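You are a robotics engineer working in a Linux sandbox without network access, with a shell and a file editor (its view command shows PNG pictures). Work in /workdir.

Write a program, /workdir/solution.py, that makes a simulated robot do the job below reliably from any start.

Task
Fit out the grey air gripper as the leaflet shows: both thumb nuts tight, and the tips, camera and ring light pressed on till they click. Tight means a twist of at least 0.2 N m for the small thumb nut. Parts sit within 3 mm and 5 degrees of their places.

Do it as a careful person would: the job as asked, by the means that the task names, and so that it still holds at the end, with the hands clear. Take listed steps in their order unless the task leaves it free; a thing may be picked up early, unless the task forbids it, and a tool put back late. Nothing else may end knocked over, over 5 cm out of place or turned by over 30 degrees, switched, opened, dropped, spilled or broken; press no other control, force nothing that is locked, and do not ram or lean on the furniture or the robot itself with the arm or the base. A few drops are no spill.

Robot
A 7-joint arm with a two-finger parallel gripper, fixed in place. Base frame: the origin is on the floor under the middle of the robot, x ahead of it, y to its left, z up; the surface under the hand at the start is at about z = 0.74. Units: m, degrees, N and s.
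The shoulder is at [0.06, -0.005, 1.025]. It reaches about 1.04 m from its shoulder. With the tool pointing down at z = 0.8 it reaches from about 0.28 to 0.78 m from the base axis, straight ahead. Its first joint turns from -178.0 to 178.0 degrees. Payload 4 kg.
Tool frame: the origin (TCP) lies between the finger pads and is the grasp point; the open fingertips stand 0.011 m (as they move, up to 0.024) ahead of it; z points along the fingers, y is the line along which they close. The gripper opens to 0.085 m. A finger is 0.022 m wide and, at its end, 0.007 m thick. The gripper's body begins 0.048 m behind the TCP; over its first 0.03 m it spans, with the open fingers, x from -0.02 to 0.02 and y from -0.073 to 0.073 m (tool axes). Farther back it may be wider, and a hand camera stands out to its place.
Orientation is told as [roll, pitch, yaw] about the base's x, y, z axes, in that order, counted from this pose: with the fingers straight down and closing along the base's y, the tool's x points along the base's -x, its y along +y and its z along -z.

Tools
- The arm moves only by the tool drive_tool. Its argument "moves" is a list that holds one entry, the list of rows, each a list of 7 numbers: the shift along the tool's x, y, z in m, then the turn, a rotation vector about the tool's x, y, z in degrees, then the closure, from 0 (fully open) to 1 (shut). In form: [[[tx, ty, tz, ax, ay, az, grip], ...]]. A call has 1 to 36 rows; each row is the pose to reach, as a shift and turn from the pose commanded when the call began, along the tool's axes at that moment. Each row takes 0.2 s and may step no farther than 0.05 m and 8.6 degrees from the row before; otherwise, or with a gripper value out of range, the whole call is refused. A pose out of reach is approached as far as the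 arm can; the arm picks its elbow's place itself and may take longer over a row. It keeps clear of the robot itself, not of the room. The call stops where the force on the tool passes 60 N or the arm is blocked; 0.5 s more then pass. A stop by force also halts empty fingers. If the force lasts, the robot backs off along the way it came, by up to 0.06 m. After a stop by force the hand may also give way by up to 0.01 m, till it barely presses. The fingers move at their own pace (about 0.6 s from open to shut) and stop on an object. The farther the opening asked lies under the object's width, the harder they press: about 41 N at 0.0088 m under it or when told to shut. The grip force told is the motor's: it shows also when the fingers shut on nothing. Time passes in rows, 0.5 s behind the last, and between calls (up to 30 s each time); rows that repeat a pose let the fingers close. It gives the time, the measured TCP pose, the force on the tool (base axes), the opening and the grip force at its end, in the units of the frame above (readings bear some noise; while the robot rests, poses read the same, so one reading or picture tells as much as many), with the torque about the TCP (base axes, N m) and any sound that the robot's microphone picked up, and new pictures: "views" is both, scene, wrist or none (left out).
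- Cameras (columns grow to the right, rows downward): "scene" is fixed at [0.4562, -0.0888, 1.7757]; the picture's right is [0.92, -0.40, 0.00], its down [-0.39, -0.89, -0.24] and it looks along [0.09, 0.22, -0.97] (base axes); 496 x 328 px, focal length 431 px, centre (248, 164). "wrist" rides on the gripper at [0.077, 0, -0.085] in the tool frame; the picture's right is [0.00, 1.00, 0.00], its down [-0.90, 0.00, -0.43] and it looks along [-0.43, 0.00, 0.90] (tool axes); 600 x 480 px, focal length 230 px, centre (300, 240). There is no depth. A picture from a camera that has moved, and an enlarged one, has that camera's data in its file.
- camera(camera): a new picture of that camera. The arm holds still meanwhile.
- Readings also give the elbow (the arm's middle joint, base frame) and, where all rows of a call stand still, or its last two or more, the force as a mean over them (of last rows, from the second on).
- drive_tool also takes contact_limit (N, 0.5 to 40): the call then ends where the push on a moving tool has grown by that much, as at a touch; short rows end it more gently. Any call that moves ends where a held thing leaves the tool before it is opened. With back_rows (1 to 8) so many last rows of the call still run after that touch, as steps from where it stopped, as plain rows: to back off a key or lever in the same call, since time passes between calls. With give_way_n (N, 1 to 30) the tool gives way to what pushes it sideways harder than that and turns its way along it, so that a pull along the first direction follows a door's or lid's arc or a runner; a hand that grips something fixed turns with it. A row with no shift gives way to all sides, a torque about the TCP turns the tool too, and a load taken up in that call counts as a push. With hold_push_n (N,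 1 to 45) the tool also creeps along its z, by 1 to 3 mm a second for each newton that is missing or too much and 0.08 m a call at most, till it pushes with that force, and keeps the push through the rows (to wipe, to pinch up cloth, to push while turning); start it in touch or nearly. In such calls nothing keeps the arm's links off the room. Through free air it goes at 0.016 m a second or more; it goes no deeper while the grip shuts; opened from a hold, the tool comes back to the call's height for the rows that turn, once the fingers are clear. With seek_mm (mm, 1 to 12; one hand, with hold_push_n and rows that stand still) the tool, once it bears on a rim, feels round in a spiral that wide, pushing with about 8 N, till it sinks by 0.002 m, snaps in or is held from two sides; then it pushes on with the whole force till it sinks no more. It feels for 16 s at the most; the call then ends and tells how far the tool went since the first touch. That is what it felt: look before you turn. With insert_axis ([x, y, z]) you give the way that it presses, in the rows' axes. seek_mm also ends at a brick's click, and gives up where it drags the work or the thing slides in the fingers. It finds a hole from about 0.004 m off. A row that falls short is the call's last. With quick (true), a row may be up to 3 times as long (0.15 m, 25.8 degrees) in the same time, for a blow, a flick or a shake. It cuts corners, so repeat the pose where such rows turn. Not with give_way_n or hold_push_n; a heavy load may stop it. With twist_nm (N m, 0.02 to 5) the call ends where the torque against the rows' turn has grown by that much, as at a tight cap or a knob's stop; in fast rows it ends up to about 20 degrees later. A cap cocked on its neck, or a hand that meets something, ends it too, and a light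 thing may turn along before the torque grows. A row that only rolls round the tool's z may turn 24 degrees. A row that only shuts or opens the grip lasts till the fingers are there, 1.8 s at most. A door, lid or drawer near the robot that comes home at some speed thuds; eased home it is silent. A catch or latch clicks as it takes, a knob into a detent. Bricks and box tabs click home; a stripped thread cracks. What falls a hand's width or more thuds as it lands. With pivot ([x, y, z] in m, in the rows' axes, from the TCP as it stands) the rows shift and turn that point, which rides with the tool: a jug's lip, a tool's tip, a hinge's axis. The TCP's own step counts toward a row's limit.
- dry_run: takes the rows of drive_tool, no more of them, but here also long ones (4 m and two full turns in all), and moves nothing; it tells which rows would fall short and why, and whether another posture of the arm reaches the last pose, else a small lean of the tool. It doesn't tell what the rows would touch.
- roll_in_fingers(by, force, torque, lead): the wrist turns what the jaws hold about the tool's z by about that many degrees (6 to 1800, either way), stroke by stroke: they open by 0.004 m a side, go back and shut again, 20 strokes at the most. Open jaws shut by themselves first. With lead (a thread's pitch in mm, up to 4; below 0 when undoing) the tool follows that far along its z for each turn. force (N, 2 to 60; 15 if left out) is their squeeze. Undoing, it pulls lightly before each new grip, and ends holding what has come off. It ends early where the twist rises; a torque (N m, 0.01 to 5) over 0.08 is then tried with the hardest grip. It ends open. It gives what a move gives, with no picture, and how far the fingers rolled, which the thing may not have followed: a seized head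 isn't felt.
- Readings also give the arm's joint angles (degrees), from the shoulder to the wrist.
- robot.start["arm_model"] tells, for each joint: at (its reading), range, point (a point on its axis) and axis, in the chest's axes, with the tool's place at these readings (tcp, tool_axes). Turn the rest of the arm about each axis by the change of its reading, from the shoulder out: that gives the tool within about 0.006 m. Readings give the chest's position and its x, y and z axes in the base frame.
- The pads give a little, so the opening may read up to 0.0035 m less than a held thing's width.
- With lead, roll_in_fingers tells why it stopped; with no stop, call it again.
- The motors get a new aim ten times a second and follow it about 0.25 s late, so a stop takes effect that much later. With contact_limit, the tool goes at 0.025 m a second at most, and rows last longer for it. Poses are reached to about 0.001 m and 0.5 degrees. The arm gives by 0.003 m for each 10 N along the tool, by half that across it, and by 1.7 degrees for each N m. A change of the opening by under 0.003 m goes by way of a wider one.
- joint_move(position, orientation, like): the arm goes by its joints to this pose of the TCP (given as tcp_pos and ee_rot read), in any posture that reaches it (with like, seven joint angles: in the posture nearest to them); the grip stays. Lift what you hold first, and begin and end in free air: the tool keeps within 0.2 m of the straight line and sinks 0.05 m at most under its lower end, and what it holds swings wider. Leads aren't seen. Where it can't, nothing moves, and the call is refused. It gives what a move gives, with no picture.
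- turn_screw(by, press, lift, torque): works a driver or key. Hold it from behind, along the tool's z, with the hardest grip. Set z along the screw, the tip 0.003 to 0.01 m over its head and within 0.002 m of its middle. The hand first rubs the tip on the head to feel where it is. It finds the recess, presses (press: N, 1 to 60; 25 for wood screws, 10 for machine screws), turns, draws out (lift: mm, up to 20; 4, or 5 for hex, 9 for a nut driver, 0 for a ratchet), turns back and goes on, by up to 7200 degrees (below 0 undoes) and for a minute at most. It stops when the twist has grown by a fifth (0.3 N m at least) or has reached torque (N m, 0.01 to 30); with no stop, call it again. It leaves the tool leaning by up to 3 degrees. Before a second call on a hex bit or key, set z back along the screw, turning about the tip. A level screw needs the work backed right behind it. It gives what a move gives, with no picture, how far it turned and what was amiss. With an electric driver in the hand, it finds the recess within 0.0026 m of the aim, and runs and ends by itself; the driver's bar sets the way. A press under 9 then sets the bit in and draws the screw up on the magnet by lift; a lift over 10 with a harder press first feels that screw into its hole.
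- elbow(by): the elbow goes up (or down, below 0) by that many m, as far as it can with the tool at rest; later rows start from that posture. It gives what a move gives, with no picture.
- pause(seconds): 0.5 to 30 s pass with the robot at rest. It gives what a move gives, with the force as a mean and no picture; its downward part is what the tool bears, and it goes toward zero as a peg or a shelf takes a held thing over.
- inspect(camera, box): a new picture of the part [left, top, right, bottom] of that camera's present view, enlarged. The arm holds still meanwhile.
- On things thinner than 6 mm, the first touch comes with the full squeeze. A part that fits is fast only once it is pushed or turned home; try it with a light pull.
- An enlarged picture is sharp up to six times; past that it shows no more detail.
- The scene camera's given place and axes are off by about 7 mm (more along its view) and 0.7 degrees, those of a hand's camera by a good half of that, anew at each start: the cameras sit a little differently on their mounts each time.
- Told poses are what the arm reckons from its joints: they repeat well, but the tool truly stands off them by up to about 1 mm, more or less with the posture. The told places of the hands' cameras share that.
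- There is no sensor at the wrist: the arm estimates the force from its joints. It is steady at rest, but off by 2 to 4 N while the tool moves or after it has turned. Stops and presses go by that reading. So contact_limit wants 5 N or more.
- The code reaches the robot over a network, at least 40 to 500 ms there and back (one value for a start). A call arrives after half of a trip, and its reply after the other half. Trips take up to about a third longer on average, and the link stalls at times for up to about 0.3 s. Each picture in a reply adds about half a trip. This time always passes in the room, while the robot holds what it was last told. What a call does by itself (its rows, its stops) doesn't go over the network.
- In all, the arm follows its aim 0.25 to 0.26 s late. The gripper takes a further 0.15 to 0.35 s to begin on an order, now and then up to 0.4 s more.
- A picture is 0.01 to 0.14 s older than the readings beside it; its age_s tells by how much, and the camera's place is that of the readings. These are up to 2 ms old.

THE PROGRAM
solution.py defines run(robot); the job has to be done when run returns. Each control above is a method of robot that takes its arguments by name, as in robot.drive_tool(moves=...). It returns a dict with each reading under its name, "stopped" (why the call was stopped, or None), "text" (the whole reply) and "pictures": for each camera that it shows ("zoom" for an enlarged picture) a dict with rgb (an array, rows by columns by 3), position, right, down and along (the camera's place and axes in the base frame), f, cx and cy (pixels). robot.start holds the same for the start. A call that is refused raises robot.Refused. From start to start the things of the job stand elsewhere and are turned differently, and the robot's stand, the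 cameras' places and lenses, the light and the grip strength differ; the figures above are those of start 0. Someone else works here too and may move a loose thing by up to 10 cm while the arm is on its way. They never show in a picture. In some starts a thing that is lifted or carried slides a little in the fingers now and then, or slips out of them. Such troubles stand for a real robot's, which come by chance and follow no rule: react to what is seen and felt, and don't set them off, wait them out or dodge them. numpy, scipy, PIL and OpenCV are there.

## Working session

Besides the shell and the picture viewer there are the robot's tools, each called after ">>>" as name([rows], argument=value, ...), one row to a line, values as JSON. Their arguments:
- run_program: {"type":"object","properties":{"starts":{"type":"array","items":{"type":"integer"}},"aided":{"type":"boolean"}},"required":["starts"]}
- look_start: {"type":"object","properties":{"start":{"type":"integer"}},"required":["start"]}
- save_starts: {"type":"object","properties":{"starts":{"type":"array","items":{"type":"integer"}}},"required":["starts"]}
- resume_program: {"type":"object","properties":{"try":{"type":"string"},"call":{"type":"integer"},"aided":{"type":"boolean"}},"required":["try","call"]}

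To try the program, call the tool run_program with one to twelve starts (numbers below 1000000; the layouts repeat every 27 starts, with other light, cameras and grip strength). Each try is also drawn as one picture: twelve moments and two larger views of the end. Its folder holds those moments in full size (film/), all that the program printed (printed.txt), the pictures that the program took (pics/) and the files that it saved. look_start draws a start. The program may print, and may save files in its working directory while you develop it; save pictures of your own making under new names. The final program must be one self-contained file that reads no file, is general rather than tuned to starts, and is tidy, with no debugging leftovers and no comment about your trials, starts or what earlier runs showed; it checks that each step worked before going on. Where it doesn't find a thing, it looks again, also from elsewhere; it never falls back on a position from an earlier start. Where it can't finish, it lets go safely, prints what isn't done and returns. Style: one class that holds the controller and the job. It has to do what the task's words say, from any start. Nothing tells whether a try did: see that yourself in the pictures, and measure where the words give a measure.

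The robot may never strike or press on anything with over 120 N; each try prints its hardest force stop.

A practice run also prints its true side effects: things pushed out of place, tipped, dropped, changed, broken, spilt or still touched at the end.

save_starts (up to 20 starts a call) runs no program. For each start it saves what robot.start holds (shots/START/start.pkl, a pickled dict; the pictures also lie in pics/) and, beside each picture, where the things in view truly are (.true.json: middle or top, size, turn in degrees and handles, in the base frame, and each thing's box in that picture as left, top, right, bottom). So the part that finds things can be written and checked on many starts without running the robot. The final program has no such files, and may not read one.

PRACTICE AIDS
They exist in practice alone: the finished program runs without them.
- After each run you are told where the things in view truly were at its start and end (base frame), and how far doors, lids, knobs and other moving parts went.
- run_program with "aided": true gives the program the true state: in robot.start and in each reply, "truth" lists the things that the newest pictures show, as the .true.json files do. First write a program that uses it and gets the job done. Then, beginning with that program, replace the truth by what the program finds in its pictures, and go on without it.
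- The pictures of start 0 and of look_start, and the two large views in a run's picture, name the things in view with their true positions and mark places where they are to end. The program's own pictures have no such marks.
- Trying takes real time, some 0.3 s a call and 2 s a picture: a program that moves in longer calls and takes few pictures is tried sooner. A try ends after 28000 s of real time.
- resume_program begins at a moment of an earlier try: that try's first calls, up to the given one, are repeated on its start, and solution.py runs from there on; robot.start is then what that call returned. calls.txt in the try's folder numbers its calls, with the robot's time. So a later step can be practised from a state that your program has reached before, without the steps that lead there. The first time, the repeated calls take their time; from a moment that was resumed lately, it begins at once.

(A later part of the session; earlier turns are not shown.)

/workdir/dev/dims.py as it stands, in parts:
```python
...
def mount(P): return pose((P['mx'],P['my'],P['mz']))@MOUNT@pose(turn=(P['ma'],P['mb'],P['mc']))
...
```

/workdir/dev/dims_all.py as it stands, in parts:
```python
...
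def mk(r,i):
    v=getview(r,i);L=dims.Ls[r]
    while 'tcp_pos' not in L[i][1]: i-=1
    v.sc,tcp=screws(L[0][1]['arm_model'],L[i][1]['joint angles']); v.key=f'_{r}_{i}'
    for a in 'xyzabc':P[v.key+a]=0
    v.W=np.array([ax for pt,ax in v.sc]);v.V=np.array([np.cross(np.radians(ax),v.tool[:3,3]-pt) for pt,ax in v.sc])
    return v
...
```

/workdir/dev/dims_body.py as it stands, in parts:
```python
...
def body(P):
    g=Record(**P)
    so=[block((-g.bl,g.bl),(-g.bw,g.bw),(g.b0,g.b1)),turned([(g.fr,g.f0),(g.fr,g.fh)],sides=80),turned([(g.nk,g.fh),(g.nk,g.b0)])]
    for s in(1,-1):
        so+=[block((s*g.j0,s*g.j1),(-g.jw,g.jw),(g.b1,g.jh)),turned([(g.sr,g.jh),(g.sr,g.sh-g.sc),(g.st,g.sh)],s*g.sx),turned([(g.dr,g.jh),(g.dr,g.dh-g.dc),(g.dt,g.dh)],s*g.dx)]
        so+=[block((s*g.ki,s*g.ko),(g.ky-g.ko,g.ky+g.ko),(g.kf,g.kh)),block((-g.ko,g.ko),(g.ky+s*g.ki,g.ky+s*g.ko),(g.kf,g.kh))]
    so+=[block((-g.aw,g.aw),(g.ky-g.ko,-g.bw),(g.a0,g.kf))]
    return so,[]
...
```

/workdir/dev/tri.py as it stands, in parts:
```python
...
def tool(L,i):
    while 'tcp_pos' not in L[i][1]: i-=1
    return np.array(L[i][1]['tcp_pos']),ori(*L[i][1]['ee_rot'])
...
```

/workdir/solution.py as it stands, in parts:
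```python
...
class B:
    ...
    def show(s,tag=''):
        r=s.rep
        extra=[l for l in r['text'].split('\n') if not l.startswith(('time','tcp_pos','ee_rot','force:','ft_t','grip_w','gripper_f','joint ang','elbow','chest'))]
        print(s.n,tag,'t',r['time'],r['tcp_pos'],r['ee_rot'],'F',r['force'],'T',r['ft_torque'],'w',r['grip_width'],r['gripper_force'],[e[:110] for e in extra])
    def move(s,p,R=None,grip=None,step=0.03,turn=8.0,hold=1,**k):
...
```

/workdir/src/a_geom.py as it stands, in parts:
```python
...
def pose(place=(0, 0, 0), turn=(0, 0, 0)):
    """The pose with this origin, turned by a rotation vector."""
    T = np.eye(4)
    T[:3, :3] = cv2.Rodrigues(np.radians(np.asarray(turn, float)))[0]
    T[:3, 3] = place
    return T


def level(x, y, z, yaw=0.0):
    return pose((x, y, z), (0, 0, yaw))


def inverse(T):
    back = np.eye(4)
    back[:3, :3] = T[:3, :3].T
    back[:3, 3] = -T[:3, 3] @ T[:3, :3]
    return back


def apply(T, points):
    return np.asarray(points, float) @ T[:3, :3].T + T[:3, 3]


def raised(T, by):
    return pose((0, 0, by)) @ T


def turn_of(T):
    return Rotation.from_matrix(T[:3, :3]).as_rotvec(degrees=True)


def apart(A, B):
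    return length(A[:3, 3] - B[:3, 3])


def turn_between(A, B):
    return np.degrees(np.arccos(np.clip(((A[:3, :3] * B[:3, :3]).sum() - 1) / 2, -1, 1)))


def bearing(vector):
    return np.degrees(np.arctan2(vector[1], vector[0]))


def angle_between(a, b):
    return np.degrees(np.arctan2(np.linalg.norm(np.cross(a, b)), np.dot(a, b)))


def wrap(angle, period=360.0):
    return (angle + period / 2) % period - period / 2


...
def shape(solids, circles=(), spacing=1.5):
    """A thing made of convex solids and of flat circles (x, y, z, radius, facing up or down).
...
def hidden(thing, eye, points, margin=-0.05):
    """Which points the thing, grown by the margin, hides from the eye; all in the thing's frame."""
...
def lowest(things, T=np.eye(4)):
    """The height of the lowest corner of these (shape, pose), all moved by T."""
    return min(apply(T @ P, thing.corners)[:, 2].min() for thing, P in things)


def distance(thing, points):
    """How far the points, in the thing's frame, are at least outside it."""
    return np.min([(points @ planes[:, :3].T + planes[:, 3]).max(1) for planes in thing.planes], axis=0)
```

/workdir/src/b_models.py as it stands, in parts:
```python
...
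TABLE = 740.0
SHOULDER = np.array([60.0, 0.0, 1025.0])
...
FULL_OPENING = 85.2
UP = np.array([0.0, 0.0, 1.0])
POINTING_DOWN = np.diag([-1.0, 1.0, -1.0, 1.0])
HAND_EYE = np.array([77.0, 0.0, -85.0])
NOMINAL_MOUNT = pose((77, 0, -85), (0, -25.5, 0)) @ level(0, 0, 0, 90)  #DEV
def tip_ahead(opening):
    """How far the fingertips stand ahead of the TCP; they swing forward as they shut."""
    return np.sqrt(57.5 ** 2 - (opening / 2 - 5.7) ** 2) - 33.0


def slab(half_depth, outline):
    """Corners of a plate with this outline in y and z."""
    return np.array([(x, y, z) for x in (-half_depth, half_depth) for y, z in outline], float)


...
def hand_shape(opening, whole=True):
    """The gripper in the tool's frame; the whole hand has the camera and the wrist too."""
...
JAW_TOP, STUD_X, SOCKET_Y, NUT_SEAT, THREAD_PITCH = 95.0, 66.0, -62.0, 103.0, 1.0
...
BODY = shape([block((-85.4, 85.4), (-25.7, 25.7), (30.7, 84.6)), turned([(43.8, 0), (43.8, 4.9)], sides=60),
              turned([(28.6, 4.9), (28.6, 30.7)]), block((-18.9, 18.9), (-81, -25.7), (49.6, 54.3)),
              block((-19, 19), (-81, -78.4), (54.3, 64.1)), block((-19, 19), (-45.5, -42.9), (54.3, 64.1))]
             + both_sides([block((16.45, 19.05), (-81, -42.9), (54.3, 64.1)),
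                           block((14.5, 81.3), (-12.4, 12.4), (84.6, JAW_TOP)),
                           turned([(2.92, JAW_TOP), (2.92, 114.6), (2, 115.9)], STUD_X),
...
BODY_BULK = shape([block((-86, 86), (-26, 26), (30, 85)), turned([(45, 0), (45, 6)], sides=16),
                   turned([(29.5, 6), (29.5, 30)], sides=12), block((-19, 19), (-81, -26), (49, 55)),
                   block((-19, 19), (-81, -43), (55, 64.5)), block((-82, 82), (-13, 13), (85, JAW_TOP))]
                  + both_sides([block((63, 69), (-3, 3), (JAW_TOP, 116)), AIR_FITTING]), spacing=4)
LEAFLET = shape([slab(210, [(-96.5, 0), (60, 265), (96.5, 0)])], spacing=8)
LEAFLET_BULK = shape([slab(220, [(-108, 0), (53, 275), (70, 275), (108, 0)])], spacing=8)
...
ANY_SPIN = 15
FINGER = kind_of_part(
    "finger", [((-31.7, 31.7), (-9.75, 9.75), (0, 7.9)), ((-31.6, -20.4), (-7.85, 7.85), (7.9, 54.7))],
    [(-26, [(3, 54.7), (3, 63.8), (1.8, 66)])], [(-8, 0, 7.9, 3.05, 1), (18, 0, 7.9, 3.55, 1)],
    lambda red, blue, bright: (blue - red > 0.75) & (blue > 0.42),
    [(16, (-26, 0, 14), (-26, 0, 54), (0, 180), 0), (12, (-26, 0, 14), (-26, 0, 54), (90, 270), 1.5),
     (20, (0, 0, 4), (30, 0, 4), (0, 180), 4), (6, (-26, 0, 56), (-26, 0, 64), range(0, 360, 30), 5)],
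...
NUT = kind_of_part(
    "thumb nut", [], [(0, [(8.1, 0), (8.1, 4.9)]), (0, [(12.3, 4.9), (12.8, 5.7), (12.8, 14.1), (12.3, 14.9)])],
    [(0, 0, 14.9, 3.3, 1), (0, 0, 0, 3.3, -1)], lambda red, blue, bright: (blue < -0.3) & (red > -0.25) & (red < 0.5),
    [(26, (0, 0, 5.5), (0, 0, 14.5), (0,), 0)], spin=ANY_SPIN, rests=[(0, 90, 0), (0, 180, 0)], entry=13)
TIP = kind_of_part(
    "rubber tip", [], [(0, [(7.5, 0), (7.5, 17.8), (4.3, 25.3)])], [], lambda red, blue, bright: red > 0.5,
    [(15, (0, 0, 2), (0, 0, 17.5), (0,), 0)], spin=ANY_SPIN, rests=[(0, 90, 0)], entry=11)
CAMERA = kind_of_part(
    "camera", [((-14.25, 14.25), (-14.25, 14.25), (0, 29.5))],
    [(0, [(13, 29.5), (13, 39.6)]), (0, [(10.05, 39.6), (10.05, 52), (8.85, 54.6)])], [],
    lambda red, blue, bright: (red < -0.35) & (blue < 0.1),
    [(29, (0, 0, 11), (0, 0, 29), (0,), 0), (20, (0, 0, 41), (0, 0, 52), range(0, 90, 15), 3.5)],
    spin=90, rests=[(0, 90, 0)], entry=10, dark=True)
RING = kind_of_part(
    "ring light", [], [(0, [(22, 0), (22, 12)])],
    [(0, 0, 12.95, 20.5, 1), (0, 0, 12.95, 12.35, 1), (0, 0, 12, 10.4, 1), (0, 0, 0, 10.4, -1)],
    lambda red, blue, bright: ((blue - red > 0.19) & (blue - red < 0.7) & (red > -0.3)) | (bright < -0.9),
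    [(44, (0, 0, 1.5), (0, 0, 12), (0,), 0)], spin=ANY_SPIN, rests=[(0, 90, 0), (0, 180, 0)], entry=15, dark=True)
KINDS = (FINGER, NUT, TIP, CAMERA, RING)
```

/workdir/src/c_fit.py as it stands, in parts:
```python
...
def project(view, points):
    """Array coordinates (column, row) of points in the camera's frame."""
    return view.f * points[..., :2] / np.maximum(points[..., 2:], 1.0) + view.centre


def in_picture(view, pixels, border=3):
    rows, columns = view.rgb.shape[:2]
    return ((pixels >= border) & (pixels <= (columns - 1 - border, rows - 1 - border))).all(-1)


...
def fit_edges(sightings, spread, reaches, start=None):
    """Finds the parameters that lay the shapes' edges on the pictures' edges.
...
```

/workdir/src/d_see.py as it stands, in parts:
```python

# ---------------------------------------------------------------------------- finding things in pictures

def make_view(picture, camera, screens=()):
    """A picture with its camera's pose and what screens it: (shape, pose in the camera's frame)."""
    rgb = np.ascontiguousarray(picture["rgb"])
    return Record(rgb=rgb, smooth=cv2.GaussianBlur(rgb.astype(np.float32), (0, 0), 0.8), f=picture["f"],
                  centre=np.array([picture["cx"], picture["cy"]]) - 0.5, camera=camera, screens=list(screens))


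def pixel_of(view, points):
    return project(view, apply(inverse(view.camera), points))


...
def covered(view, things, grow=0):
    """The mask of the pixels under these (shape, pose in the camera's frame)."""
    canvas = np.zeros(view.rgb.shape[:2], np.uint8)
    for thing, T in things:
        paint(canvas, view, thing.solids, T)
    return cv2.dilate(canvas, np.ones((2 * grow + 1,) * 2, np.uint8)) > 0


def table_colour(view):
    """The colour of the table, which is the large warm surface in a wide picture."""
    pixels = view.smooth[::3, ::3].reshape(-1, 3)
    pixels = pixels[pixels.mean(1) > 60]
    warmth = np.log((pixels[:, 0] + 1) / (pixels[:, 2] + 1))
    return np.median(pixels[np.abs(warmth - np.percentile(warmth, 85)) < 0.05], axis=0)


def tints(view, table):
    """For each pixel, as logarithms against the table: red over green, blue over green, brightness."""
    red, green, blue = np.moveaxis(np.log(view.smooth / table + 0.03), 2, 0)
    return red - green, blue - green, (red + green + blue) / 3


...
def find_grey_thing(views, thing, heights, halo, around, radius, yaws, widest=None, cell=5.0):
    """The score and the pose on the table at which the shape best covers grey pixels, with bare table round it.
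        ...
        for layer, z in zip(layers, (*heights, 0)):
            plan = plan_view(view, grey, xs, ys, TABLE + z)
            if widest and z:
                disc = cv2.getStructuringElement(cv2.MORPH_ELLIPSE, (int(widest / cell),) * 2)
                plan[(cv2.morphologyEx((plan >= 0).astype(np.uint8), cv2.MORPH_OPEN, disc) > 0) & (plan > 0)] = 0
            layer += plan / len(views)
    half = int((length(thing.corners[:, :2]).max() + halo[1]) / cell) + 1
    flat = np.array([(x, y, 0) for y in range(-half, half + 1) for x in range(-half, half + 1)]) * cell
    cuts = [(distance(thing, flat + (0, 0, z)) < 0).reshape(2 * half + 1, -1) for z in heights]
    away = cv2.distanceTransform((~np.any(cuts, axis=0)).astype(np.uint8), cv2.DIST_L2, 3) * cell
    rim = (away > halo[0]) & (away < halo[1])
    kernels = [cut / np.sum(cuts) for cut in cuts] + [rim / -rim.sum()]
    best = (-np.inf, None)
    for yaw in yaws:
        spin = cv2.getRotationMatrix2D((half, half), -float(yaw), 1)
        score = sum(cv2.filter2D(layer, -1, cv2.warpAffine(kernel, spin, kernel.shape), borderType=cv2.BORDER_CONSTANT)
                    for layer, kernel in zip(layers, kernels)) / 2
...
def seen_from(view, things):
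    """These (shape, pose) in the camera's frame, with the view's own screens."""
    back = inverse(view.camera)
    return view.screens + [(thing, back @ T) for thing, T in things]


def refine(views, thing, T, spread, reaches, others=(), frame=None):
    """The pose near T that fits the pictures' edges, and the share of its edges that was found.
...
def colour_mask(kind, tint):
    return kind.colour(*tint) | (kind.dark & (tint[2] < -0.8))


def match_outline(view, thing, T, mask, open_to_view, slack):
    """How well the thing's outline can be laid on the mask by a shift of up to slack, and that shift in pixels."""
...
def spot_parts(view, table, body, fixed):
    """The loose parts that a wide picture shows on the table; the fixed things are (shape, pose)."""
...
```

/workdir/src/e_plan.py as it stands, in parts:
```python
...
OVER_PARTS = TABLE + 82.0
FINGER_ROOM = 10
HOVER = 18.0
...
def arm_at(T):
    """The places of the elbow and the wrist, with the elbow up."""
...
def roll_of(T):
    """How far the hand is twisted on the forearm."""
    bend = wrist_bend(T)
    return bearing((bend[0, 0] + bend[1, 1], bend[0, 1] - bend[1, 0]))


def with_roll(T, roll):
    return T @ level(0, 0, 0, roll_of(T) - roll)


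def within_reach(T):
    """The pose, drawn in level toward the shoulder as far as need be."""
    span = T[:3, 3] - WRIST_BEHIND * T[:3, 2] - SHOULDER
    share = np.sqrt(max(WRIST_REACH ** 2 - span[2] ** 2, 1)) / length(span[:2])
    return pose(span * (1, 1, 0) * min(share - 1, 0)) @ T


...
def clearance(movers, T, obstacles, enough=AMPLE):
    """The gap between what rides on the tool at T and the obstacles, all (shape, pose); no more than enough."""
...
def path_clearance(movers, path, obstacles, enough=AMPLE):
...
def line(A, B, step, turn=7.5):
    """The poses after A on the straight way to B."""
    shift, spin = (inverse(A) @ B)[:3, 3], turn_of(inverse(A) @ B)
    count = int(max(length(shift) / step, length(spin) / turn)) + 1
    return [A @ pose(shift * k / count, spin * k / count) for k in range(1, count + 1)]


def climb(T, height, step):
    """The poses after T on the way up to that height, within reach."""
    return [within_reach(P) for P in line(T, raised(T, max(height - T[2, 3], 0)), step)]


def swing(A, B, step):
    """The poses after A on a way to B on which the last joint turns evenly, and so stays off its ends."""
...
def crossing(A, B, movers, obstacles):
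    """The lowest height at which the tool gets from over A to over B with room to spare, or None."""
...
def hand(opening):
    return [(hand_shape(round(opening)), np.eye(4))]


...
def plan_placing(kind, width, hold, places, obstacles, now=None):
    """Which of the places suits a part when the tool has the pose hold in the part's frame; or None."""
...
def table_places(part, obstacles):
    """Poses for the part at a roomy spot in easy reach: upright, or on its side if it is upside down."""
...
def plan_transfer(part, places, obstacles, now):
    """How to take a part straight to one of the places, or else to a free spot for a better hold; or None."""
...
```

```bash
cd /workdir && python - <<'E'
s=open('src/b_models.py').read()
s=s.replace("spin=ANY_SPIN, rests=[(0, 90, 0), (0, 180, 0)], entry=13)","spin=ANY_SPIN, rests=[(0, 90, 0), (0, 180, 0)], entry=6.7)")
s=s.rstrip()+'''


def leaflet_seats():
    """Where the parts go: each on the body, or on the part of another seat. A nut's seat is the start of its thread."""
    def seat(kind, local, host=None):
        return Record(kind=kind, local=local, host=host, pose=None, fast=False)

    fingers = [seat(FINGER, level(0, 0, 0, yaw) @ level(48, 0, JAW_TOP)) for yaw in (0, 180)]
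    camera = seat(CAMERA, level(0, SOCKET_Y, 54.7))
    return [*fingers, *(seat(NUT, level(x, 0, NUT_SEAT + 6.3)) for x in (STUD_X, -STUD_X)),
            *(seat(TIP, level(-26, 0, 55), finger) for finger in fingers), camera, seat(RING, level(0, 0, 40), camera)]


'''
open('src/b_models.py','w').write(s)
s=open('src/d_see.py').read()
s=s.replace('''def pixel_of(''','''def told_camera(picture):
    T = np.eye(4)
    T[:3, :3] = Rotation.from_matrix(np.c_[picture["right"], picture["down"], picture["along"]]).as_matrix()
    T[:3, 3] = 1000 * np.asarray(picture["position"])
    return T


def pixel_of(''')
s+='''def likeness(view, table, kind, T, others, slack=3):
    """How well the part's colour fills its outline near T, the share of it that is in sight, and the best shift."""
    screens = seen_from(view, others)
    points = apply(inverse(view.camera) @ T, kind.bulk.points)
    in_sight = in_picture(view, project(view, points)) & (points[:, 2] > 30)
    for screen, S in screens:
        in_sight &= ~hidden(screen, inverse(S)[:3, 3], apply(inverse(S), points), -0.6)
    if not in_sight.any():
        return 0.0, 0.0, np.zeros(3)
    tint, screened = tints(view, table), covered(view, screens, 1)
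    mask = (colour_mask(kind, tint) & ~screened) | (kind.colour(*tint) & (kind is not RING))
    score, shift = match_outline(view, kind.bulk, T, mask, mask | ~screened, slack)
    return score, in_sight.mean(), view.camera[:3, :2] @ shift * points[:, 2].mean() / view.f


def settle(views, thing, guesses, spread, reaches, others=(), frame=None):
    """The best of the fits that start from these guesses."""
    return max((refine(views, thing, T, spread, reaches, others, frame) for T in guesses), key=lambda fit: fit[1])


def calibrate(views, mount, body):
    """The camera's mount and the body's pose from close pictures all round it, and the shares of edges found."""
    tools = [view.camera @ inverse(mount) for view in views]
    guesses = [body @ pose((x, y, 0)) for x, y in ((0, 0), (0, 12), (0, -12), (12, 0), (-12, 0))]
    seen = [settle([view], BODY, guesses, (10, 10, 5, 0, 0, 2), (12, 8, 5, 3, 2, 1.5))[0] for view in views]
    rows = np.vstack([np.c_[np.eye(3)[:, :2], -tool[:3, :3]] for tool in tools])
    start = np.zeros(9 + 3 * len(views))
    start[:5] = np.linalg.lstsq(rows, np.ravel([T[:3, 3] - body[:3, 3] for T in seen]), rcond=None)[0]

    def poses(x):
        return pose(x[2:5]) @ mount @ pose(turn=x[5:8]), pose((*x[:2], 0)) @ body @ level(0, 0, 0, x[8])

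    def place(k, x):
        camera, thing = poses(x)
        return inverse(pose(x[9 + 3 * k:12 + 3 * k]) @ tools[k] @ camera) @ thing

    sightings = [(view, BODY, functools.partial(place, k), view.screens) for k, view in enumerate(views)]
    x, shares = fit_edges(sightings, [20, 20, 8, 8, 8, 1, 1, 1, 3] + [0.2] * 3 * len(views), (4, 3, 2, 1.5, 1, 1), start)
    return *poses(x), shares


def find_leaflet(views, body):
    """The pose of the leaflet on its easel, and the share of its edges that was found."""
    yaw = bearing(body[:, 0])
    _, T = find_grey_thing(views, LEAFLET_FACE, (10, 60, 120), (15, 60), apply(body, (0, 250, 0)), 650,
                           yaw + np.arange(-48, 49, 4), cell=8.0)
    return refine(views, LEAFLET_FACE, T, (20, 20, 0, 0, 0, 4), (40, 25, 15, 10, 6, 4), [(BODY_BULK, body)])


'''
open('src/d_see.py','w').write(s)
s=open('src/b_models.py').read()
s=s.replace("LEAFLET = shape([slab(210, [(-96.5, 0), (60, 265), (96.5, 0)])], spacing=8)","LEAFLET_FACE = shape([slab(210, [(-96.5, 0), (60, 265), (63, 263), (-93, 0)])], spacing=8)")
open('src/b_models.py','w').write(s)
E
cat > src/f_job.py <<'E'
# ---------------------------------------------------------------------------- the job

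SURVEY_HEIGHT = TABLE + 330
STROKE = 112.0
NUT_TORQUE = 0.4
NUDGES = [(0, 0), (0, 0), (1.3, 0), (-1.3, 0), (0, 1.2), (0, -1.2), (2.6, 0), (-2.6, 0)]


def viewpoint(spot, height, roll):
    """A pose of the tool at that height from which its camera sees the spot, clear of the fingers."""
    T = with_roll(level(*spot[:2], height) @ POINTING_DOWN, roll)
    return within_reach(T @ pose((0.2 * (height - HAND_EYE[2] - spot[2]) - HAND_EYE[0], 0, 0)))


class Fitter:
    """Controls the arm and fits out the gripper. A step that fails raises RuntimeError and is tried anew."""

    def __init__(self, robot):
        self.robot = robot
        self.read(robot.start)
        self.aim, self.opening = self.tool, FULL_OPENING
        self.mount = inverse(self.tool) @ told_camera(robot.start["pictures"]["wrist"])
        self.first_view = self.wrist_view(robot.start["pictures"]["wrist"])
        self.table = table_colour(self.first_view)
        self.body = self.leaflet = self.held = None
        self.loose, self.seats = [], leaflet_seats()

    # ------------------------------------------------------------------ moving

    def read(self, reply):
        self.reply = reply
        self.tool = pose(1000 * np.array(reply["tcp_pos"]),
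                         Rotation.from_euler("xyz", reply["ee_rot"], degrees=True).as_rotvec(degrees=True)) @ POINTING_DOWN
        self.width, self.push = 1000 * reply["grip_width"], reply["force"][2]

    def drive(self, path, openings=None, touching=False, **options):
        """Runs the poses as rows and tells whether they were cut short.

        Rows count from the commanded pose. In free air that is where the tool is; in touch it has to be reckoned.
        """
        rows = list(zip(path, openings or itertools.repeat(self.opening)))
        while rows:
            batch = list(itertools.takewhile(lambda row: turn_between(self.aim, row[0]) < 165, rows[:36]))
            rows, back = rows[len(batch):], inverse(self.aim)
            moves = [np.r_[(back @ T)[:3, 3] / 1000, turn_of(back @ T), 1 - opening / FULL_OPENING].tolist()
                     for T, opening in batch]
            self.read(self.robot.drive_tool(moves=[moves], **options))
            self.aim, self.opening = batch[-1]
            stopped = self.reply["stopped"]
            if not touching:
                self.aim = self.tool
            elif stopped:
                self.aim = raised(self.aim, self.tool[2, 3] - self.aim[2, 3])
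            if self.held and not self.grips(self.held.width):
                kind, self.held = self.held.kind, None
                raise RuntimeError(f"the {kind.name} left the fingers")
            if stopped:
                return True
        return False

    def follow(self, path, **options):
        """Runs a path through free air to its end."""
        if self.drive(path + path[-1:], **options):
            raise RuntimeError(f"the arm was stopped: {self.reply['stopped']}")
        if apart(self.tool, path[-1]) > 4 or turn_between(self.tool, path[-1]) > 3:
            raise RuntimeError("the arm fell short of a pose")

    def move(self, T, step=10.0, **options):
        self.follow(line(self.aim, T, step), **options)

    def set_fingers(self, opening):
        self.drive([self.aim], [opening], touching=True)

    def grips(self, width):
        return -4 < self.width - width < 2

    def riders(self):
        """What moves with the tool, as (shape, pose in the tool's frame)."""
        return hand(self.width) + ([(self.held.kind.bulk, self.held.pose)] if self.held else [])

    def travel(self, T):
        """Goes up, across and down to T, the slower the less room there is."""
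        riders, obstacles = self.riders(), self.obstacles()
        height = crossing(self.aim, T, riders, obstacles)
        if height is None:
            raise RuntimeError("there is no free way")

        def leg(end):
            room = path_clearance(riders, climb(end, height, 15), obstacles, 12)
            return climb(end, height, np.clip(3 * room, 10, 35)) if height > end[2, 3] + 1 else [end]

        up, down = leg(self.aim), leg(T)
        self.follow(up + up[-1:] * (len(up) > 1) + swing(up[-1], down[-1], 35 if self.held else 45))
        if apart(down[-1], T) > 1:
            self.follow(down[-2::-1] + [T])

    def unwind(self, T):
        """Goes to T by the joints, into the plain posture with the elbow up."""
        like = [bearing(arm_at(T)[1] - SHOULDER), 45, 0, 70, 0, 65, roll_of(T)]
        angles = Rotation.from_matrix((T @ POINTING_DOWN)[:3, :3]).as_euler("xyz", degrees=True)
        self.read(self.robot.joint_move(position=(T[:3, 3] / 1000).tolist(), orientation=angles.tolist(),
                                        like=np.array(like).tolist()))
        self.aim = self.tool

    # ------------------------------------------------------------------ looking

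    def wrist_view(self, picture):
        return make_view(picture, self.tool @ self.mount, [(hand_shape(round(self.width), False), inverse(self.mount))])

    def look(self):
        return self.wrist_view(self.robot.camera(camera="wrist")["pictures"]["wrist"])

    def look_closely(self, things, margin=8.0):
        """An enlarged picture of these (shape, pose)."""
        points = apply(inverse(self.tool @ self.mount), np.vstack([apply(T, thing.corners) for thing, T in things]))
        pixels, whole = project(self.first_view, points), np.array(self.first_view.rgb.shape[1::-1])
        needed = np.ptp(pixels, axis=0) + 2 * margin * self.first_view.f / points[:, 2].mean()
        size = np.round(whole * np.clip(np.ceil(120 * (needed / whole).max()), 20, 120) / 120)
        corner = np.round(np.clip((pixels.min(0) + pixels.max(0) - size) / 2, 0, whole - size))
        reply = self.robot.inspect(camera="wrist", box=np.r_[corner, corner + size].astype(int).tolist())
        return self.wrist_view(reply["pictures"]["zoom"])

    def fixed_things(self, but=None):
        things = [(BODY_BULK, self.body), (LEAFLET_BULK, self.leaflet)]
        things += [(seat.kind.bulk, seat.pose) for seat in self.seats if seat is not but]
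        return [(thing, T) for thing, T in things if T is not None]

    def obstacles(self, but=None):
        return self.fixed_things(but) + [(part.kind.bulk, part.pose) for part in self.loose if part is not but]

    def find_body(self):
        """Finds the gripper's body and the leaflet roughly, from high up; gives the wide pictures."""
        picture = self.robot.start["pictures"]["scene"]
        camera = told_camera(picture)
        views = [make_view(picture, camera, [(hand_shape(round(self.width)), inverse(camera) @ self.tool)]), self.first_view]
        look_for = functools.partial(find_grey_thing, thing=BODY_BULK, heights=(3, 52, 80), halo=(25, 60), widest=170)
        spots = [look_for(views, around=(400, 0), radius=950, yaws=range(0, 360, 10))[1][:3, 3]]
        spots += [apply(level(*SHOULDER[:2], TABLE, yaw), (560, 0, 0)) for yaw in (0, 25, 50, 75, -25, -50, -75)]
        roll = 125 * np.sign(self.reply["joint angles"][-1] or 1)
        for spot in spots:
            self.unwind(viewpoint(spot, SURVEY_HEIGHT, roll))
            views.append(self.look())
            _, guess = look_for(views[-1:], around=spot, radius=330, yaws=range(0, 360, 6))
            guesses = [guess @ level(0, y, 0, yaw) for yaw in (0, 180) for y in (-20, -7, 7)]
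            self.body, share = settle([self.look_closely([(BODY_BULK, guess)], 30)], BODY, guesses,
                                      (10, 10, 0, 0, 0, 5), (16, 12, 8, 5, 3, 3))
            log("body", self.body[:2, 3], bearing(self.body[:, 0]), share)  #DEV
            if share > 0.4:
                self.leaflet, share = find_leaflet(views, self.body)
                log("leaflet", self.leaflet[:2, 3], bearing(self.leaflet[:, 0]), share)  #DEV
                return views[-1]
        raise RuntimeError("the gripper's body was not found")

    def survey(self):
        """Goes round the body to measure it and the camera's mount, and to find the parts."""
        wide, close = [self.find_body()], []
        side = np.sign(roll_of(self.tool))
        for roll, height in ((125, 200), (45, 270), (-45, 200), (-125, 270)):
            self.travel(viewpoint(self.body[:3, 3] - 100 * UP, TABLE + height, side * roll))
            wide.append(self.look())
            close.append(self.look_closely([(BODY_BULK, self.body)], 15))
        mount, self.body, shares = calibrate(close, self.mount, self.body)
        log("calib", self.body[:2, 3], bearing(self.body[:, 0]), mount[:3, 3] - HAND_EYE, turn_of(inverse(NOMINAL_MOUNT) @ mount), shares)  #DEV
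        if shares.min() < 0.5:
            raise RuntimeError("the gripper's body could not be measured")
        for view in wide:
            view.camera = view.camera @ inverse(self.mount) @ mount
            view.screens = [(screen, inverse(mount)) for screen, _ in view.screens]
        self.mount, self.table = mount, np.median([table_colour(view) for view in wide], axis=0)
        self.leaflet, share = refine(wide, LEAFLET_FACE, self.leaflet, (20, 20, 0, 0, 0, 4), (25, 15, 10, 6, 4), [(BODY_BULK, self.body)])
        log("leaflet", self.leaflet[:2, 3], bearing(self.leaflet[:, 0]), share)  #DEV
        for view in wide:
            self.note_parts(view)
        for part in self.loose: log(" ", part.kind.name, part.pose[:3, 3], turn_of(part.pose), part.dev)  #DEV

    def note_parts(self, view):
        """Brings the list of loose parts up to date from a wide picture."""
        def clarity(part):
            return part.score - 0.0005 * apart(view.camera, part.pose)

        def gone(part):
            score, in_sight, _ = likeness(view, self.table, part.kind, part.pose, self.obstacles(part))
            return in_sight > 0.6 and score < 0.25 and apart(view.camera, part.pose) < 500

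        self.loose = [part for part in self.loose if not gone(part)]
        for part in spot_parts(view, self.table, self.body, self.fixed_things()):
            part.score = clarity(part)
            twins = [old for old in self.loose if old.kind is part.kind and apart(old.pose, part.pose) < part.kind.bulk.radius]
            if all(old.score < part.score + 0.1 for old in twins):
                self.loose = [old for old in self.loose if not any(old is twin for twin in twins)] + [part]

    def search(self, kind):
        """The loose parts of this kind; looks for them from more and more places if none is known."""
        near = np.r_[self.tool[:2, 3], TABLE]
        spots = [(0, -100, 120), (0, 60, 40), (0, 60, -40), (0, -100, -120), (-280, 0, -90), (-250, -250, -60),
                 (0, -300, 0), (250, -250, 60), (280, 0, 90)]
        for spot, roll in [(near, np.clip(roll_of(self.tool), -120, 120))] + [(apply(self.body, (x, y, 0)), roll) for x, y, roll in spots]:
            if not any(part.kind is kind for part in self.loose):
                self.travel(viewpoint(spot, TABLE + 280, roll))
                if self.opening < FULL_OPENING:
                    self.set_fingers(FULL_OPENING)
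                self.note_parts(self.look())
        parts = [part for part in self.loose if part.kind is kind]
        if not parts:
            raise RuntimeError(f"no {kind.name} was found")
        return sorted(parts, key=lambda part: (part.score < 0.3, apart(part.pose, self.body)))

    def measure_part(self, part):
        """Looks closely at a loose part from where the hand is; gives it anew, or None if it isn't there."""
        self.loose = [old for old in self.loose if old is not part]
        self.note_parts(self.look())
        part = min((new for new in self.loose if new.kind is part.kind and apart(new.pose, part.pose) < 25),
                   key=lambda new: apart(new.pose, part.pose), default=None)
        if part:
            view = self.look_closely([(part.kind.bulk, part.pose)])
            part.pose, share = refine([view], part.kind.shape, part.pose, (2, 2, 0, 0, 0, 4), (2.5, 1.5, 1, 0.7),
                                      self.obstacles(part))
            log("  part", part.pose[:3, 3], turn_of(part.pose), share, part.dev)  #DEV
        return part

    def measure_held(self, view):
        """Finds how the part sits in the fingers."""
        kind, expected = self.held.kind, self.tool @ self.held.pose
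        pads = self.tool @ pose((0, 0, tip_ahead(self.width) - 6))
        fit = functools.partial(settle, [view], kind.shape, frame=pads)
        T, share = fit([expected], (1, 1, 0.4, 1.5, 2, 1), (2.5, 1.5, 1, 0.7, 0.5))
        log("  held", (inverse(self.tool) @ T)[:3, 3] - self.held.pose[:3, 3], turn_of(inverse(self.tool) @ T @ inverse(self.held.pose)), share)  #DEV
        if share < 0.6:
            guesses = [raised(pads @ pose((x, 0, 0), (0, tilt, 0)) @ inverse(pads) @ expected, z)
                       for x in (-4, 0, 4) for z in (3, -2, -7) for tilt in (-15, 0, 15)]
            T, share = fit(guesses + [expected], (2, 1, 2, 1.5, 8, 1), (4, 3, 2, 1, 0.7, 0.5))
            log("  held again", (inverse(self.tool) @ T)[:3, 3] - self.held.pose[:3, 3], turn_of(inverse(self.tool) @ T @ inverse(self.held.pose)), share)  #DEV
        if share < 0.45:
            raise RuntimeError(f"the {kind.name} can't be made out in the fingers")
        self.held.pose = inverse(self.tool) @ T

    def measure_seat(self, view, seat):
        """Where the seat is as seen from here, by the edges of what it is on."""
        held = [(self.held.kind.bulk, self.tool @ self.held.pose)] if self.held else []
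        if seat.host:
            thing, T, others = seat.host.kind.shape, seat.host.pose, self.obstacles(seat.host)
        else:
            thing, T, others = BODY, self.body, self.obstacles()[1:]
        seen, share = refine([view], thing, T, (0.7, 0.7, 0.2, 0, 0, 0.5), (2, 1.2, 0.8, 0.6), others + held,
                             pose((T @ seat.local)[:3, 3]))
        log("  seat", (seen @ seat.local - T @ seat.local)[:3, 3], turn_of(seen @ inverse(T))[2], share)  #DEV
        return (seen if share > 0.5 else T) @ seat.local

    def check_seated(self, seat, expected):
        """Measures a part on its seat; gives how far it stands over the expected pose."""
        view = self.look_closely([(seat.kind.bulk, expected)])
        guesses = [raised(expected, by) for by in (0, 2.5, -2.5 if seat.kind is NUT else 5)]
        play = (0.3, 0.3, 3, 0, 0, 0) if seat.kind.spin == ANY_SPIN else (0.6, 0.6, 0.5, 0, 0, 1.5)
        T, share = settle([view], seat.kind.shape, guesses, play, (2, 1.2, 0.8, 0.6), self.obstacles(seat))
        log("  seated", (T - expected)[:3, 3], turn_of(T @ inverse(expected))[2], share)  #DEV
        if share < 0.5:
            seat.pose = None
            raise RuntimeError(f"the {seat.kind.name} is not on its seat")
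        seat.pose = T
        return T[2, 3] - expected[2, 3]

    # ------------------------------------------------------------------ handling parts

    def seat_pose(self, seat):
        return (seat.host.pose if seat.host else self.body) @ seat.local

    def free_places(self, kind):
        return [Record(seat=seat, spin=spin, pose=self.seat_pose(seat) @ spin)
                for seat in self.seats if seat.kind is kind and seat.pose is None for spin in kind.spins]

    def choose(self, kind):
        """A part to take next and the plan for it: one of this kind, or else a neighbour that is in its way."""
        parts = self.search(kind)
        for part in parts:
            plan = plan_transfer(part, self.free_places(kind), self.obstacles(part), self.tool)
            if plan:
                return part, plan
        for part in self.loose:
            if part.kind is not kind and apart(part.pose, parts[0].pose) < 90:
                plan = plan_transfer(part, [], self.obstacles(part), self.tool)
                if plan:
                    return part, plan
        self.loose = [part for part in self.loose if part.kind is not kind]
        raise RuntimeError(f"the hand can't get at the {kind.name}")

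    def pick(self, kind):
        """Takes a part from the table; gives the places that its hold was chosen for."""
        for _ in range(6):
            planned, plan = self.choose(kind)
            log("pick", planned.kind.name, planned.pose[:3, 3], "cost", plan.cost, "w", plan.hold.width, "lean", angle_between(plan.tool[:3, 2], -UP), "roll", roll_of(plan.tool), "room", plan.room, plan.way_in, plan.way_out, "direct" if plan.places[0].seat else "REGRASP")  #DEV
            if self.opening > plan.opening:
                self.set_fingers(plan.opening)
            self.travel(plan.hover)
            part = self.measure_part(planned)
            if not part:
                continue
            change = pose_change(part.kind, planned.pose, part.pose)
            T = change @ plan.tool
            if (apart(T, plan.tool) < min(plan.room, 3) and turn_between(T, plan.tool) < 4
                    and clearance(hand(plan.opening), T, self.obstacles(part)) > 0.6 * plan.room):
                break
        else:
            raise RuntimeError(f"the {kind.name} could not be pinned down")
        if self.opening != plan.opening:
            self.set_fingers(plan.opening)
        corner = pose(plan.way_in) @ T
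        down = climb(corner, self.aim[2, 3], 8)[::-1]
        self.follow(line(self.aim, down[0], 8) + down[1:] + [corner], contact_limit=10)
        self.move(T, 3, contact_limit=10)
        in_hand = inverse(self.tool) @ T @ inverse(plan.hold.pose)
        self.set_fingers(0)
        log("  grip", self.width, (self.tool - T)[:3, 3], self.reply["force"])  #DEV
        self.loose = [other for other in self.loose if other is not part]
        if not self.grips(plan.hold.width):
            self.set_fingers(plan.opening)
            self.move(corner, 5)
            raise RuntimeError(f"the fingers missed the {part.kind.name}")
        self.held = Record(kind=part.kind, width=plan.hold.width, pose=in_hand)
        corner = pose(plan.way_out) @ T
        self.follow(line(self.aim, raised(T, 2), 4) + line(raised(T, 2), corner, 5) + [corner]
                    + climb(corner, corner[2, 3] + 30, 10))
        return plan.places

    def hover_over(self, places):
        """Carries the held part over the best of the places and measures its hold; gives the plan and the picture."""
        kind = self.held.kind
        for _ in range(3):
            placing = plan_placing(kind, self.held.width, inverse(self.held.pose), places, self.obstacles(), self.tool)
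            if not placing:
                break
            self.travel(placing.hover)
            view = self.look_closely([(kind.bulk, self.tool @ self.held.pose), (kind.bulk, raised(placing.place.pose, -8))], 14)
            self.measure_held(view)
            T = placing.place.pose @ inverse(self.held.pose)
            if apart(T, placing.tool) < 2.5 and turn_between(T, placing.tool) < 3:
                return placing, view
        raise RuntimeError(f"the {kind.name} sits badly in the fingers")

    def lower(self, T, entry):
        """Lowers the held part toward the tool's pose T till it bears; gives how far it stays over that."""
        self.move(raised(T, entry + 3), 8, contact_limit=8)
        self.free_push = self.push
        self.drive(line(self.aim, raised(T, entry + 2), 2) + line(raised(T, entry + 2), raised(T, -5), 2),
                   touching=True, contact_limit=6)
        log("  lower", (self.tool - T)[:3, 3], self.reply["force"], self.reply["stopped"], self.clicked())  #DEV
        return self.tool[2, 3] - T[2, 3]

    def clicked(self):
        return any(line.startswith("heard") and ("snap" in line or "click" in line) for line in self.reply["text"].splitlines())

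    def press(self):
        """Presses the held part down, harder and harder, till it clicks; tells whether it did."""
        for _ in range(12):
            if self.clicked() or self.push - self.free_push > 32:
                break
            self.drive(line(self.aim, raised(self.aim, -2.5), 1.3), touching=True)
            log("  press", self.tool[:3, 3], self.reply["force"], self.clicked())  #DEV
        clicked = self.clicked()
        if clicked:
            self.drive([raised(self.aim, min(self.tool[2, 3] - 5 - self.aim[2, 3], 0))], touching=True)
        return clicked

    def let_go(self, rise):
        """Takes the load off the held part, opens the fingers and lifts them clear."""
        width, self.held = self.held.width, None
        self.drive(line(self.aim, raised(self.aim, self.tool[2, 3] - self.aim[2, 3]), 4), touching=True)
        self.set_fingers(width + FINGER_ROOM - 2)
        self.follow(climb(self.aim, self.aim[2, 3] + rise, 10))

    def put_down(self, places):
        """Stands the held part on the table."""
        kind = self.held.kind
        placing, _ = self.hover_over(places)
        self.lower(placing.place.pose @ inverse(self.held.pose), 3)
        self.loose.append(Record(kind=kind, pose=placing.place.pose, score=1.0))
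        self.let_go(OVER_PARTS - lowest(hand(self.width), self.tool))

    def put_on(self, places):
        """Brings the held part home on one of the seats, and checks that it is there."""
        kind = self.held.kind
        for nudge in NUDGES:
            placing, view = self.hover_over(places)
            seat = placing.place.seat
            home = self.measure_seat(view, seat) @ placing.place.spin
            T = home @ inverse(self.held.pose)
            T = pose(nudge[0] * np.cross(UP, T[:3, 1]) + nudge[1] * T[:3, 1]) @ T
            gap = self.lower(T, kind.entry)
            if gap < (3 if kind is FINGER else kind.entry - 3):
                break
            self.move(placing.hover, 6)
            if abs(gap - kind.entry) < 8:
                self.held.pose = inverse(self.tool) @ raised(self.tool @ self.held.pose, kind.entry - 0.5 - gap)
        else:
            raise RuntimeError(f"the {kind.name} does not go onto its seat")
        clicked = kind in (FINGER, NUT) or self.press()
        seat.pose = home
        self.let_go(kind.entry + HOVER + 12)
        seat.fast = self.check_seated(seat, home) < 1.5 and clicked and kind is not NUT

    def fit(self, kind):
        """Fits one more part of this kind, by way of a free spot on the table where it lies awkwardly."""
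        for _ in range(5):
            places = self.pick(kind)
            if places[0].seat:
                return self.put_on(places)
            self.put_down(places)
        raise RuntimeError(f"no good hold on the {kind.name} was found")

    def tighten(self, seat):
        """Runs a nut down its stud with light strokes, which slip once it is home, and then tightens it."""
        width, outward = NUT.grips[0].width, raised(self.seat_pose(seat), 3.5 + tip_ahead(NUT.grips[0].width))
        turns = [level(0, 0, 0, yaw) @ POINTING_DOWN for yaw in (0, 180)]
        turn = min(turns, key=lambda turn: abs(roll_of(outward @ turn)))
        home, tight, before = TABLE + NUT_SEAT, False, np.inf
        self.travel(raised(outward @ turn @ level(0, 0, 0, STROKE / 2), 28))
        self.set_fingers(width + 7)
        for _ in range(6):
            stud = self.measure_seat(self.look_closely([(NUT.bulk, seat.pose)], 30), seat)
            left = seat.pose[2, 3] - home + self.check_seated(seat, raised(stud, seat.pose[2, 3] - stud[2, 3]))
            log("  nut left", left, tight)  #DEV
            if tight and left < 1:
                seat.fast = True
                return
            middle = raised(stud, home + left + 5.5 + tip_ahead(width) - stud[2, 3]) @ turn
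            self.move(raised(middle @ level(0, 0, 0, STROKE / 2), 3), 8, contact_limit=10)
            lead = THREAD_PITCH * STROKE / 360
            strokes = int(np.clip(left / lead + 2, 2, 15))
            sweep = np.linspace(STROKE / 2, -STROKE / 2, 6)
            for first in range(0, strokes, 3):
                path = []
                for stroke in range(first, min(first + 3, strokes)):
                    path += [middle @ level(0, 0, min(stroke * lead, left), angle) for angle in sweep]
                    path += [middle @ level(0, 0, min((stroke + k / 5) * lead, left + 0.2), -angle) for k, angle in enumerate(sweep)]
                if self.drive(path, ([width + 7] * 6 + [width - 4.7] * 6) * 3, touching=True):
                    self.aim = self.tool
                    raise RuntimeError(f"the arm was stopped: {self.reply['stopped']}")
                log("  strokes", self.tool[:3, 3], self.reply["force"], self.width, self.reply["gripper_force"])  #DEV
            self.set_fingers(width + 7)
            seat.pose = raised(seat.pose, -min(strokes * lead, left))
            if strokes * lead > left:
                self.drive(line(self.aim, self.aim @ level(0, 0, 0, -STROKE), 10, 23))
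                self.read(self.robot.roll_in_fingers(by=50, lead=THREAD_PITCH, torque=NUT_TORQUE))
                self.aim, self.opening = self.tool, self.width
                tight = "rose to the torque" in self.reply["text"]
                log("  roll", [l for l in self.reply["text"].splitlines() if l.startswith(("stop", "fing", "heard"))])  #DEV
            self.move(raised(self.aim, 28))

    def back_off(self):
        """After a setback: lifts the hand clear, and stands what it still holds on the table."""
        if not self.held:
            self.set_fingers(min(self.width + 6, FULL_OPENING))
        self.aim = self.tool
        self.drive(climb(self.aim, TABLE + 250, 12))
        if self.held:
            part = Record(kind=self.held.kind, pose=pose(self.tool[:3, 3]))
            self.put_down(table_places(part, self.obstacles()))

    def persist(self, step, done, tries=6):
        """Repeats the step till it is done; gives up after so many setbacks."""
        troubled = False
        while not done():
            try:
                if troubled:
                    self.back_off()
                    troubled = False
                step()
            except (RuntimeError, self.robot.Refused) as setback:
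                tries, troubled = tries - 1, True
                if not tries:
                    raise RuntimeError(setback) from setback
                print(f"Trying again: {setback}")

    def work(self):
        """Follows the leaflet, step by step."""
        try:
            self.persist(self.survey, lambda: self.loose, 3)
            if STOP_AFTER == "survey": return  #DEV
            for kind in KINDS:
                seats = [seat for seat in self.seats if seat.kind is kind]
                self.persist(functools.partial(self.advance, seats), lambda: all(seat.fast for seat in seats))
        except RuntimeError as setback:
            print(f"Giving up: {setback}")
        self.drive(climb(self.aim, TABLE + 290, 25))
        undone = [seat.kind.name for seat in self.seats if not seat.fast]
        print("Not done: " + ", ".join(undone) if undone else "The air gripper is fitted out.")

    def advance(self, seats):
        """Does the next thing that these seats need."""
        for seat in seats:
            if seat.pose is not None and not seat.fast:
                if seat.kind is NUT:
                    return self.tighten(seat)
                seat.fast = True; print("NOT FAST", seat.kind.name); return  #DEV
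        self.fit(seats[0].kind)


def run(robot):
    Fitter(robot).work()
E
python - <<'E'
s=open('/workdir/src/e_plan.py').read()
s+='''def pose_change(kind, old, new):
    """The least motion that takes a part from the old pose to one that looks like the new."""
    yaw = bearing((inverse(new) @ old)[:, 0])
    if kind.spin != ANY_SPIN:
        yaw -= wrap(yaw, kind.spin)
    return new @ level(0, 0, 0, yaw) @ inverse(old)


'''
open('/workdir/src/e_plan.py','w').write(s)
E
cat > dev/devtail.py <<'E'


# ---- dev only
import pickle, traceback, time as _time
np.set_printoptions(precision=2, suppress=True, linewidth=200)
_LOG = []
def log(*a):
    t = next((r.get('time') for _, _, r in reversed(_LOG) if isinstance(r, dict) and 'time' in r), 0)
    print(f"[{sum(isinstance(r, dict) for _, _, r in _LOG) - 1} {t:.0f}s]", *[f"{x:.2f}" if isinstance(x, (float, np.floating)) else x for x in a])
def _pack(r):
    r = dict(r)
    r['pictures'] = {k: {**p, 'rgb': cv2.imencode('.png', np.ascontiguousarray(p['rgb']))[1]} for k, p in (r.get('pictures') or {}).items()}
    return r
class _Proxy:
    def __init__(s, r):
        s.r = r; s.start = r.start; s.Refused = r.Refused; _LOG.append(('start', {}, _pack(r.start)))
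    def __getattr__(s, n):
        def f(**k):
            try:
                r = getattr(s.r, n)(**k)
            except s.Refused as e:
                _LOG.append((n, k, str(e))); raise
            _LOG.append((n, k, _pack(r)))
            extra = [l[:140] for l in r['text'].split('\n') if l.startswith(('heard', 'out of', 'stopped', 'row')) and 'contact' not in l]
            if extra: log('   !', extra)
            return r
        return f
def run(robot):
    try:
        Fitter(_Proxy(robot)).work()
    except Exception:
        print(traceback.format_exc())
    pickle.dump(_LOG, open('log.pkl', 'wb'))
    print(' ' * 1800 if QUIET else '')
E
cat > build.py <<'E'
import sys,glob,re
mode=sys.argv[1] if len(sys.argv)>1 else 'final'
s=''.join(open(f).read() for f in sorted(glob.glob('/workdir/src/[a-z]_*.py')))
if mode=='final': s=''.join(l for l in s.splitlines(True) if '#DEV' not in l)
else: s+=open('/workdir/dev/devtail.py').read()+f'STOP_AFTER={mode!r}\nQUIET={"q" in sys.argv[2:]}\n'
open('/workdir/solution.py','w').write(s); compile(s,'s','exec'); print(len(s.splitlines()),'lines')
E
python - <<'E'
s=open('/workdir/src/d_see.py').read()
s=s.replace("cuts = [(distance(thing, flat + (0, 0, z)) < 0)","cuts = [(distance(thing, flat + (0, 0, z)) < cell / 2)")
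open('/workdir/src/d_see.py','w').write(s)
E
python build.py survey
```

```text
1454 lines
```

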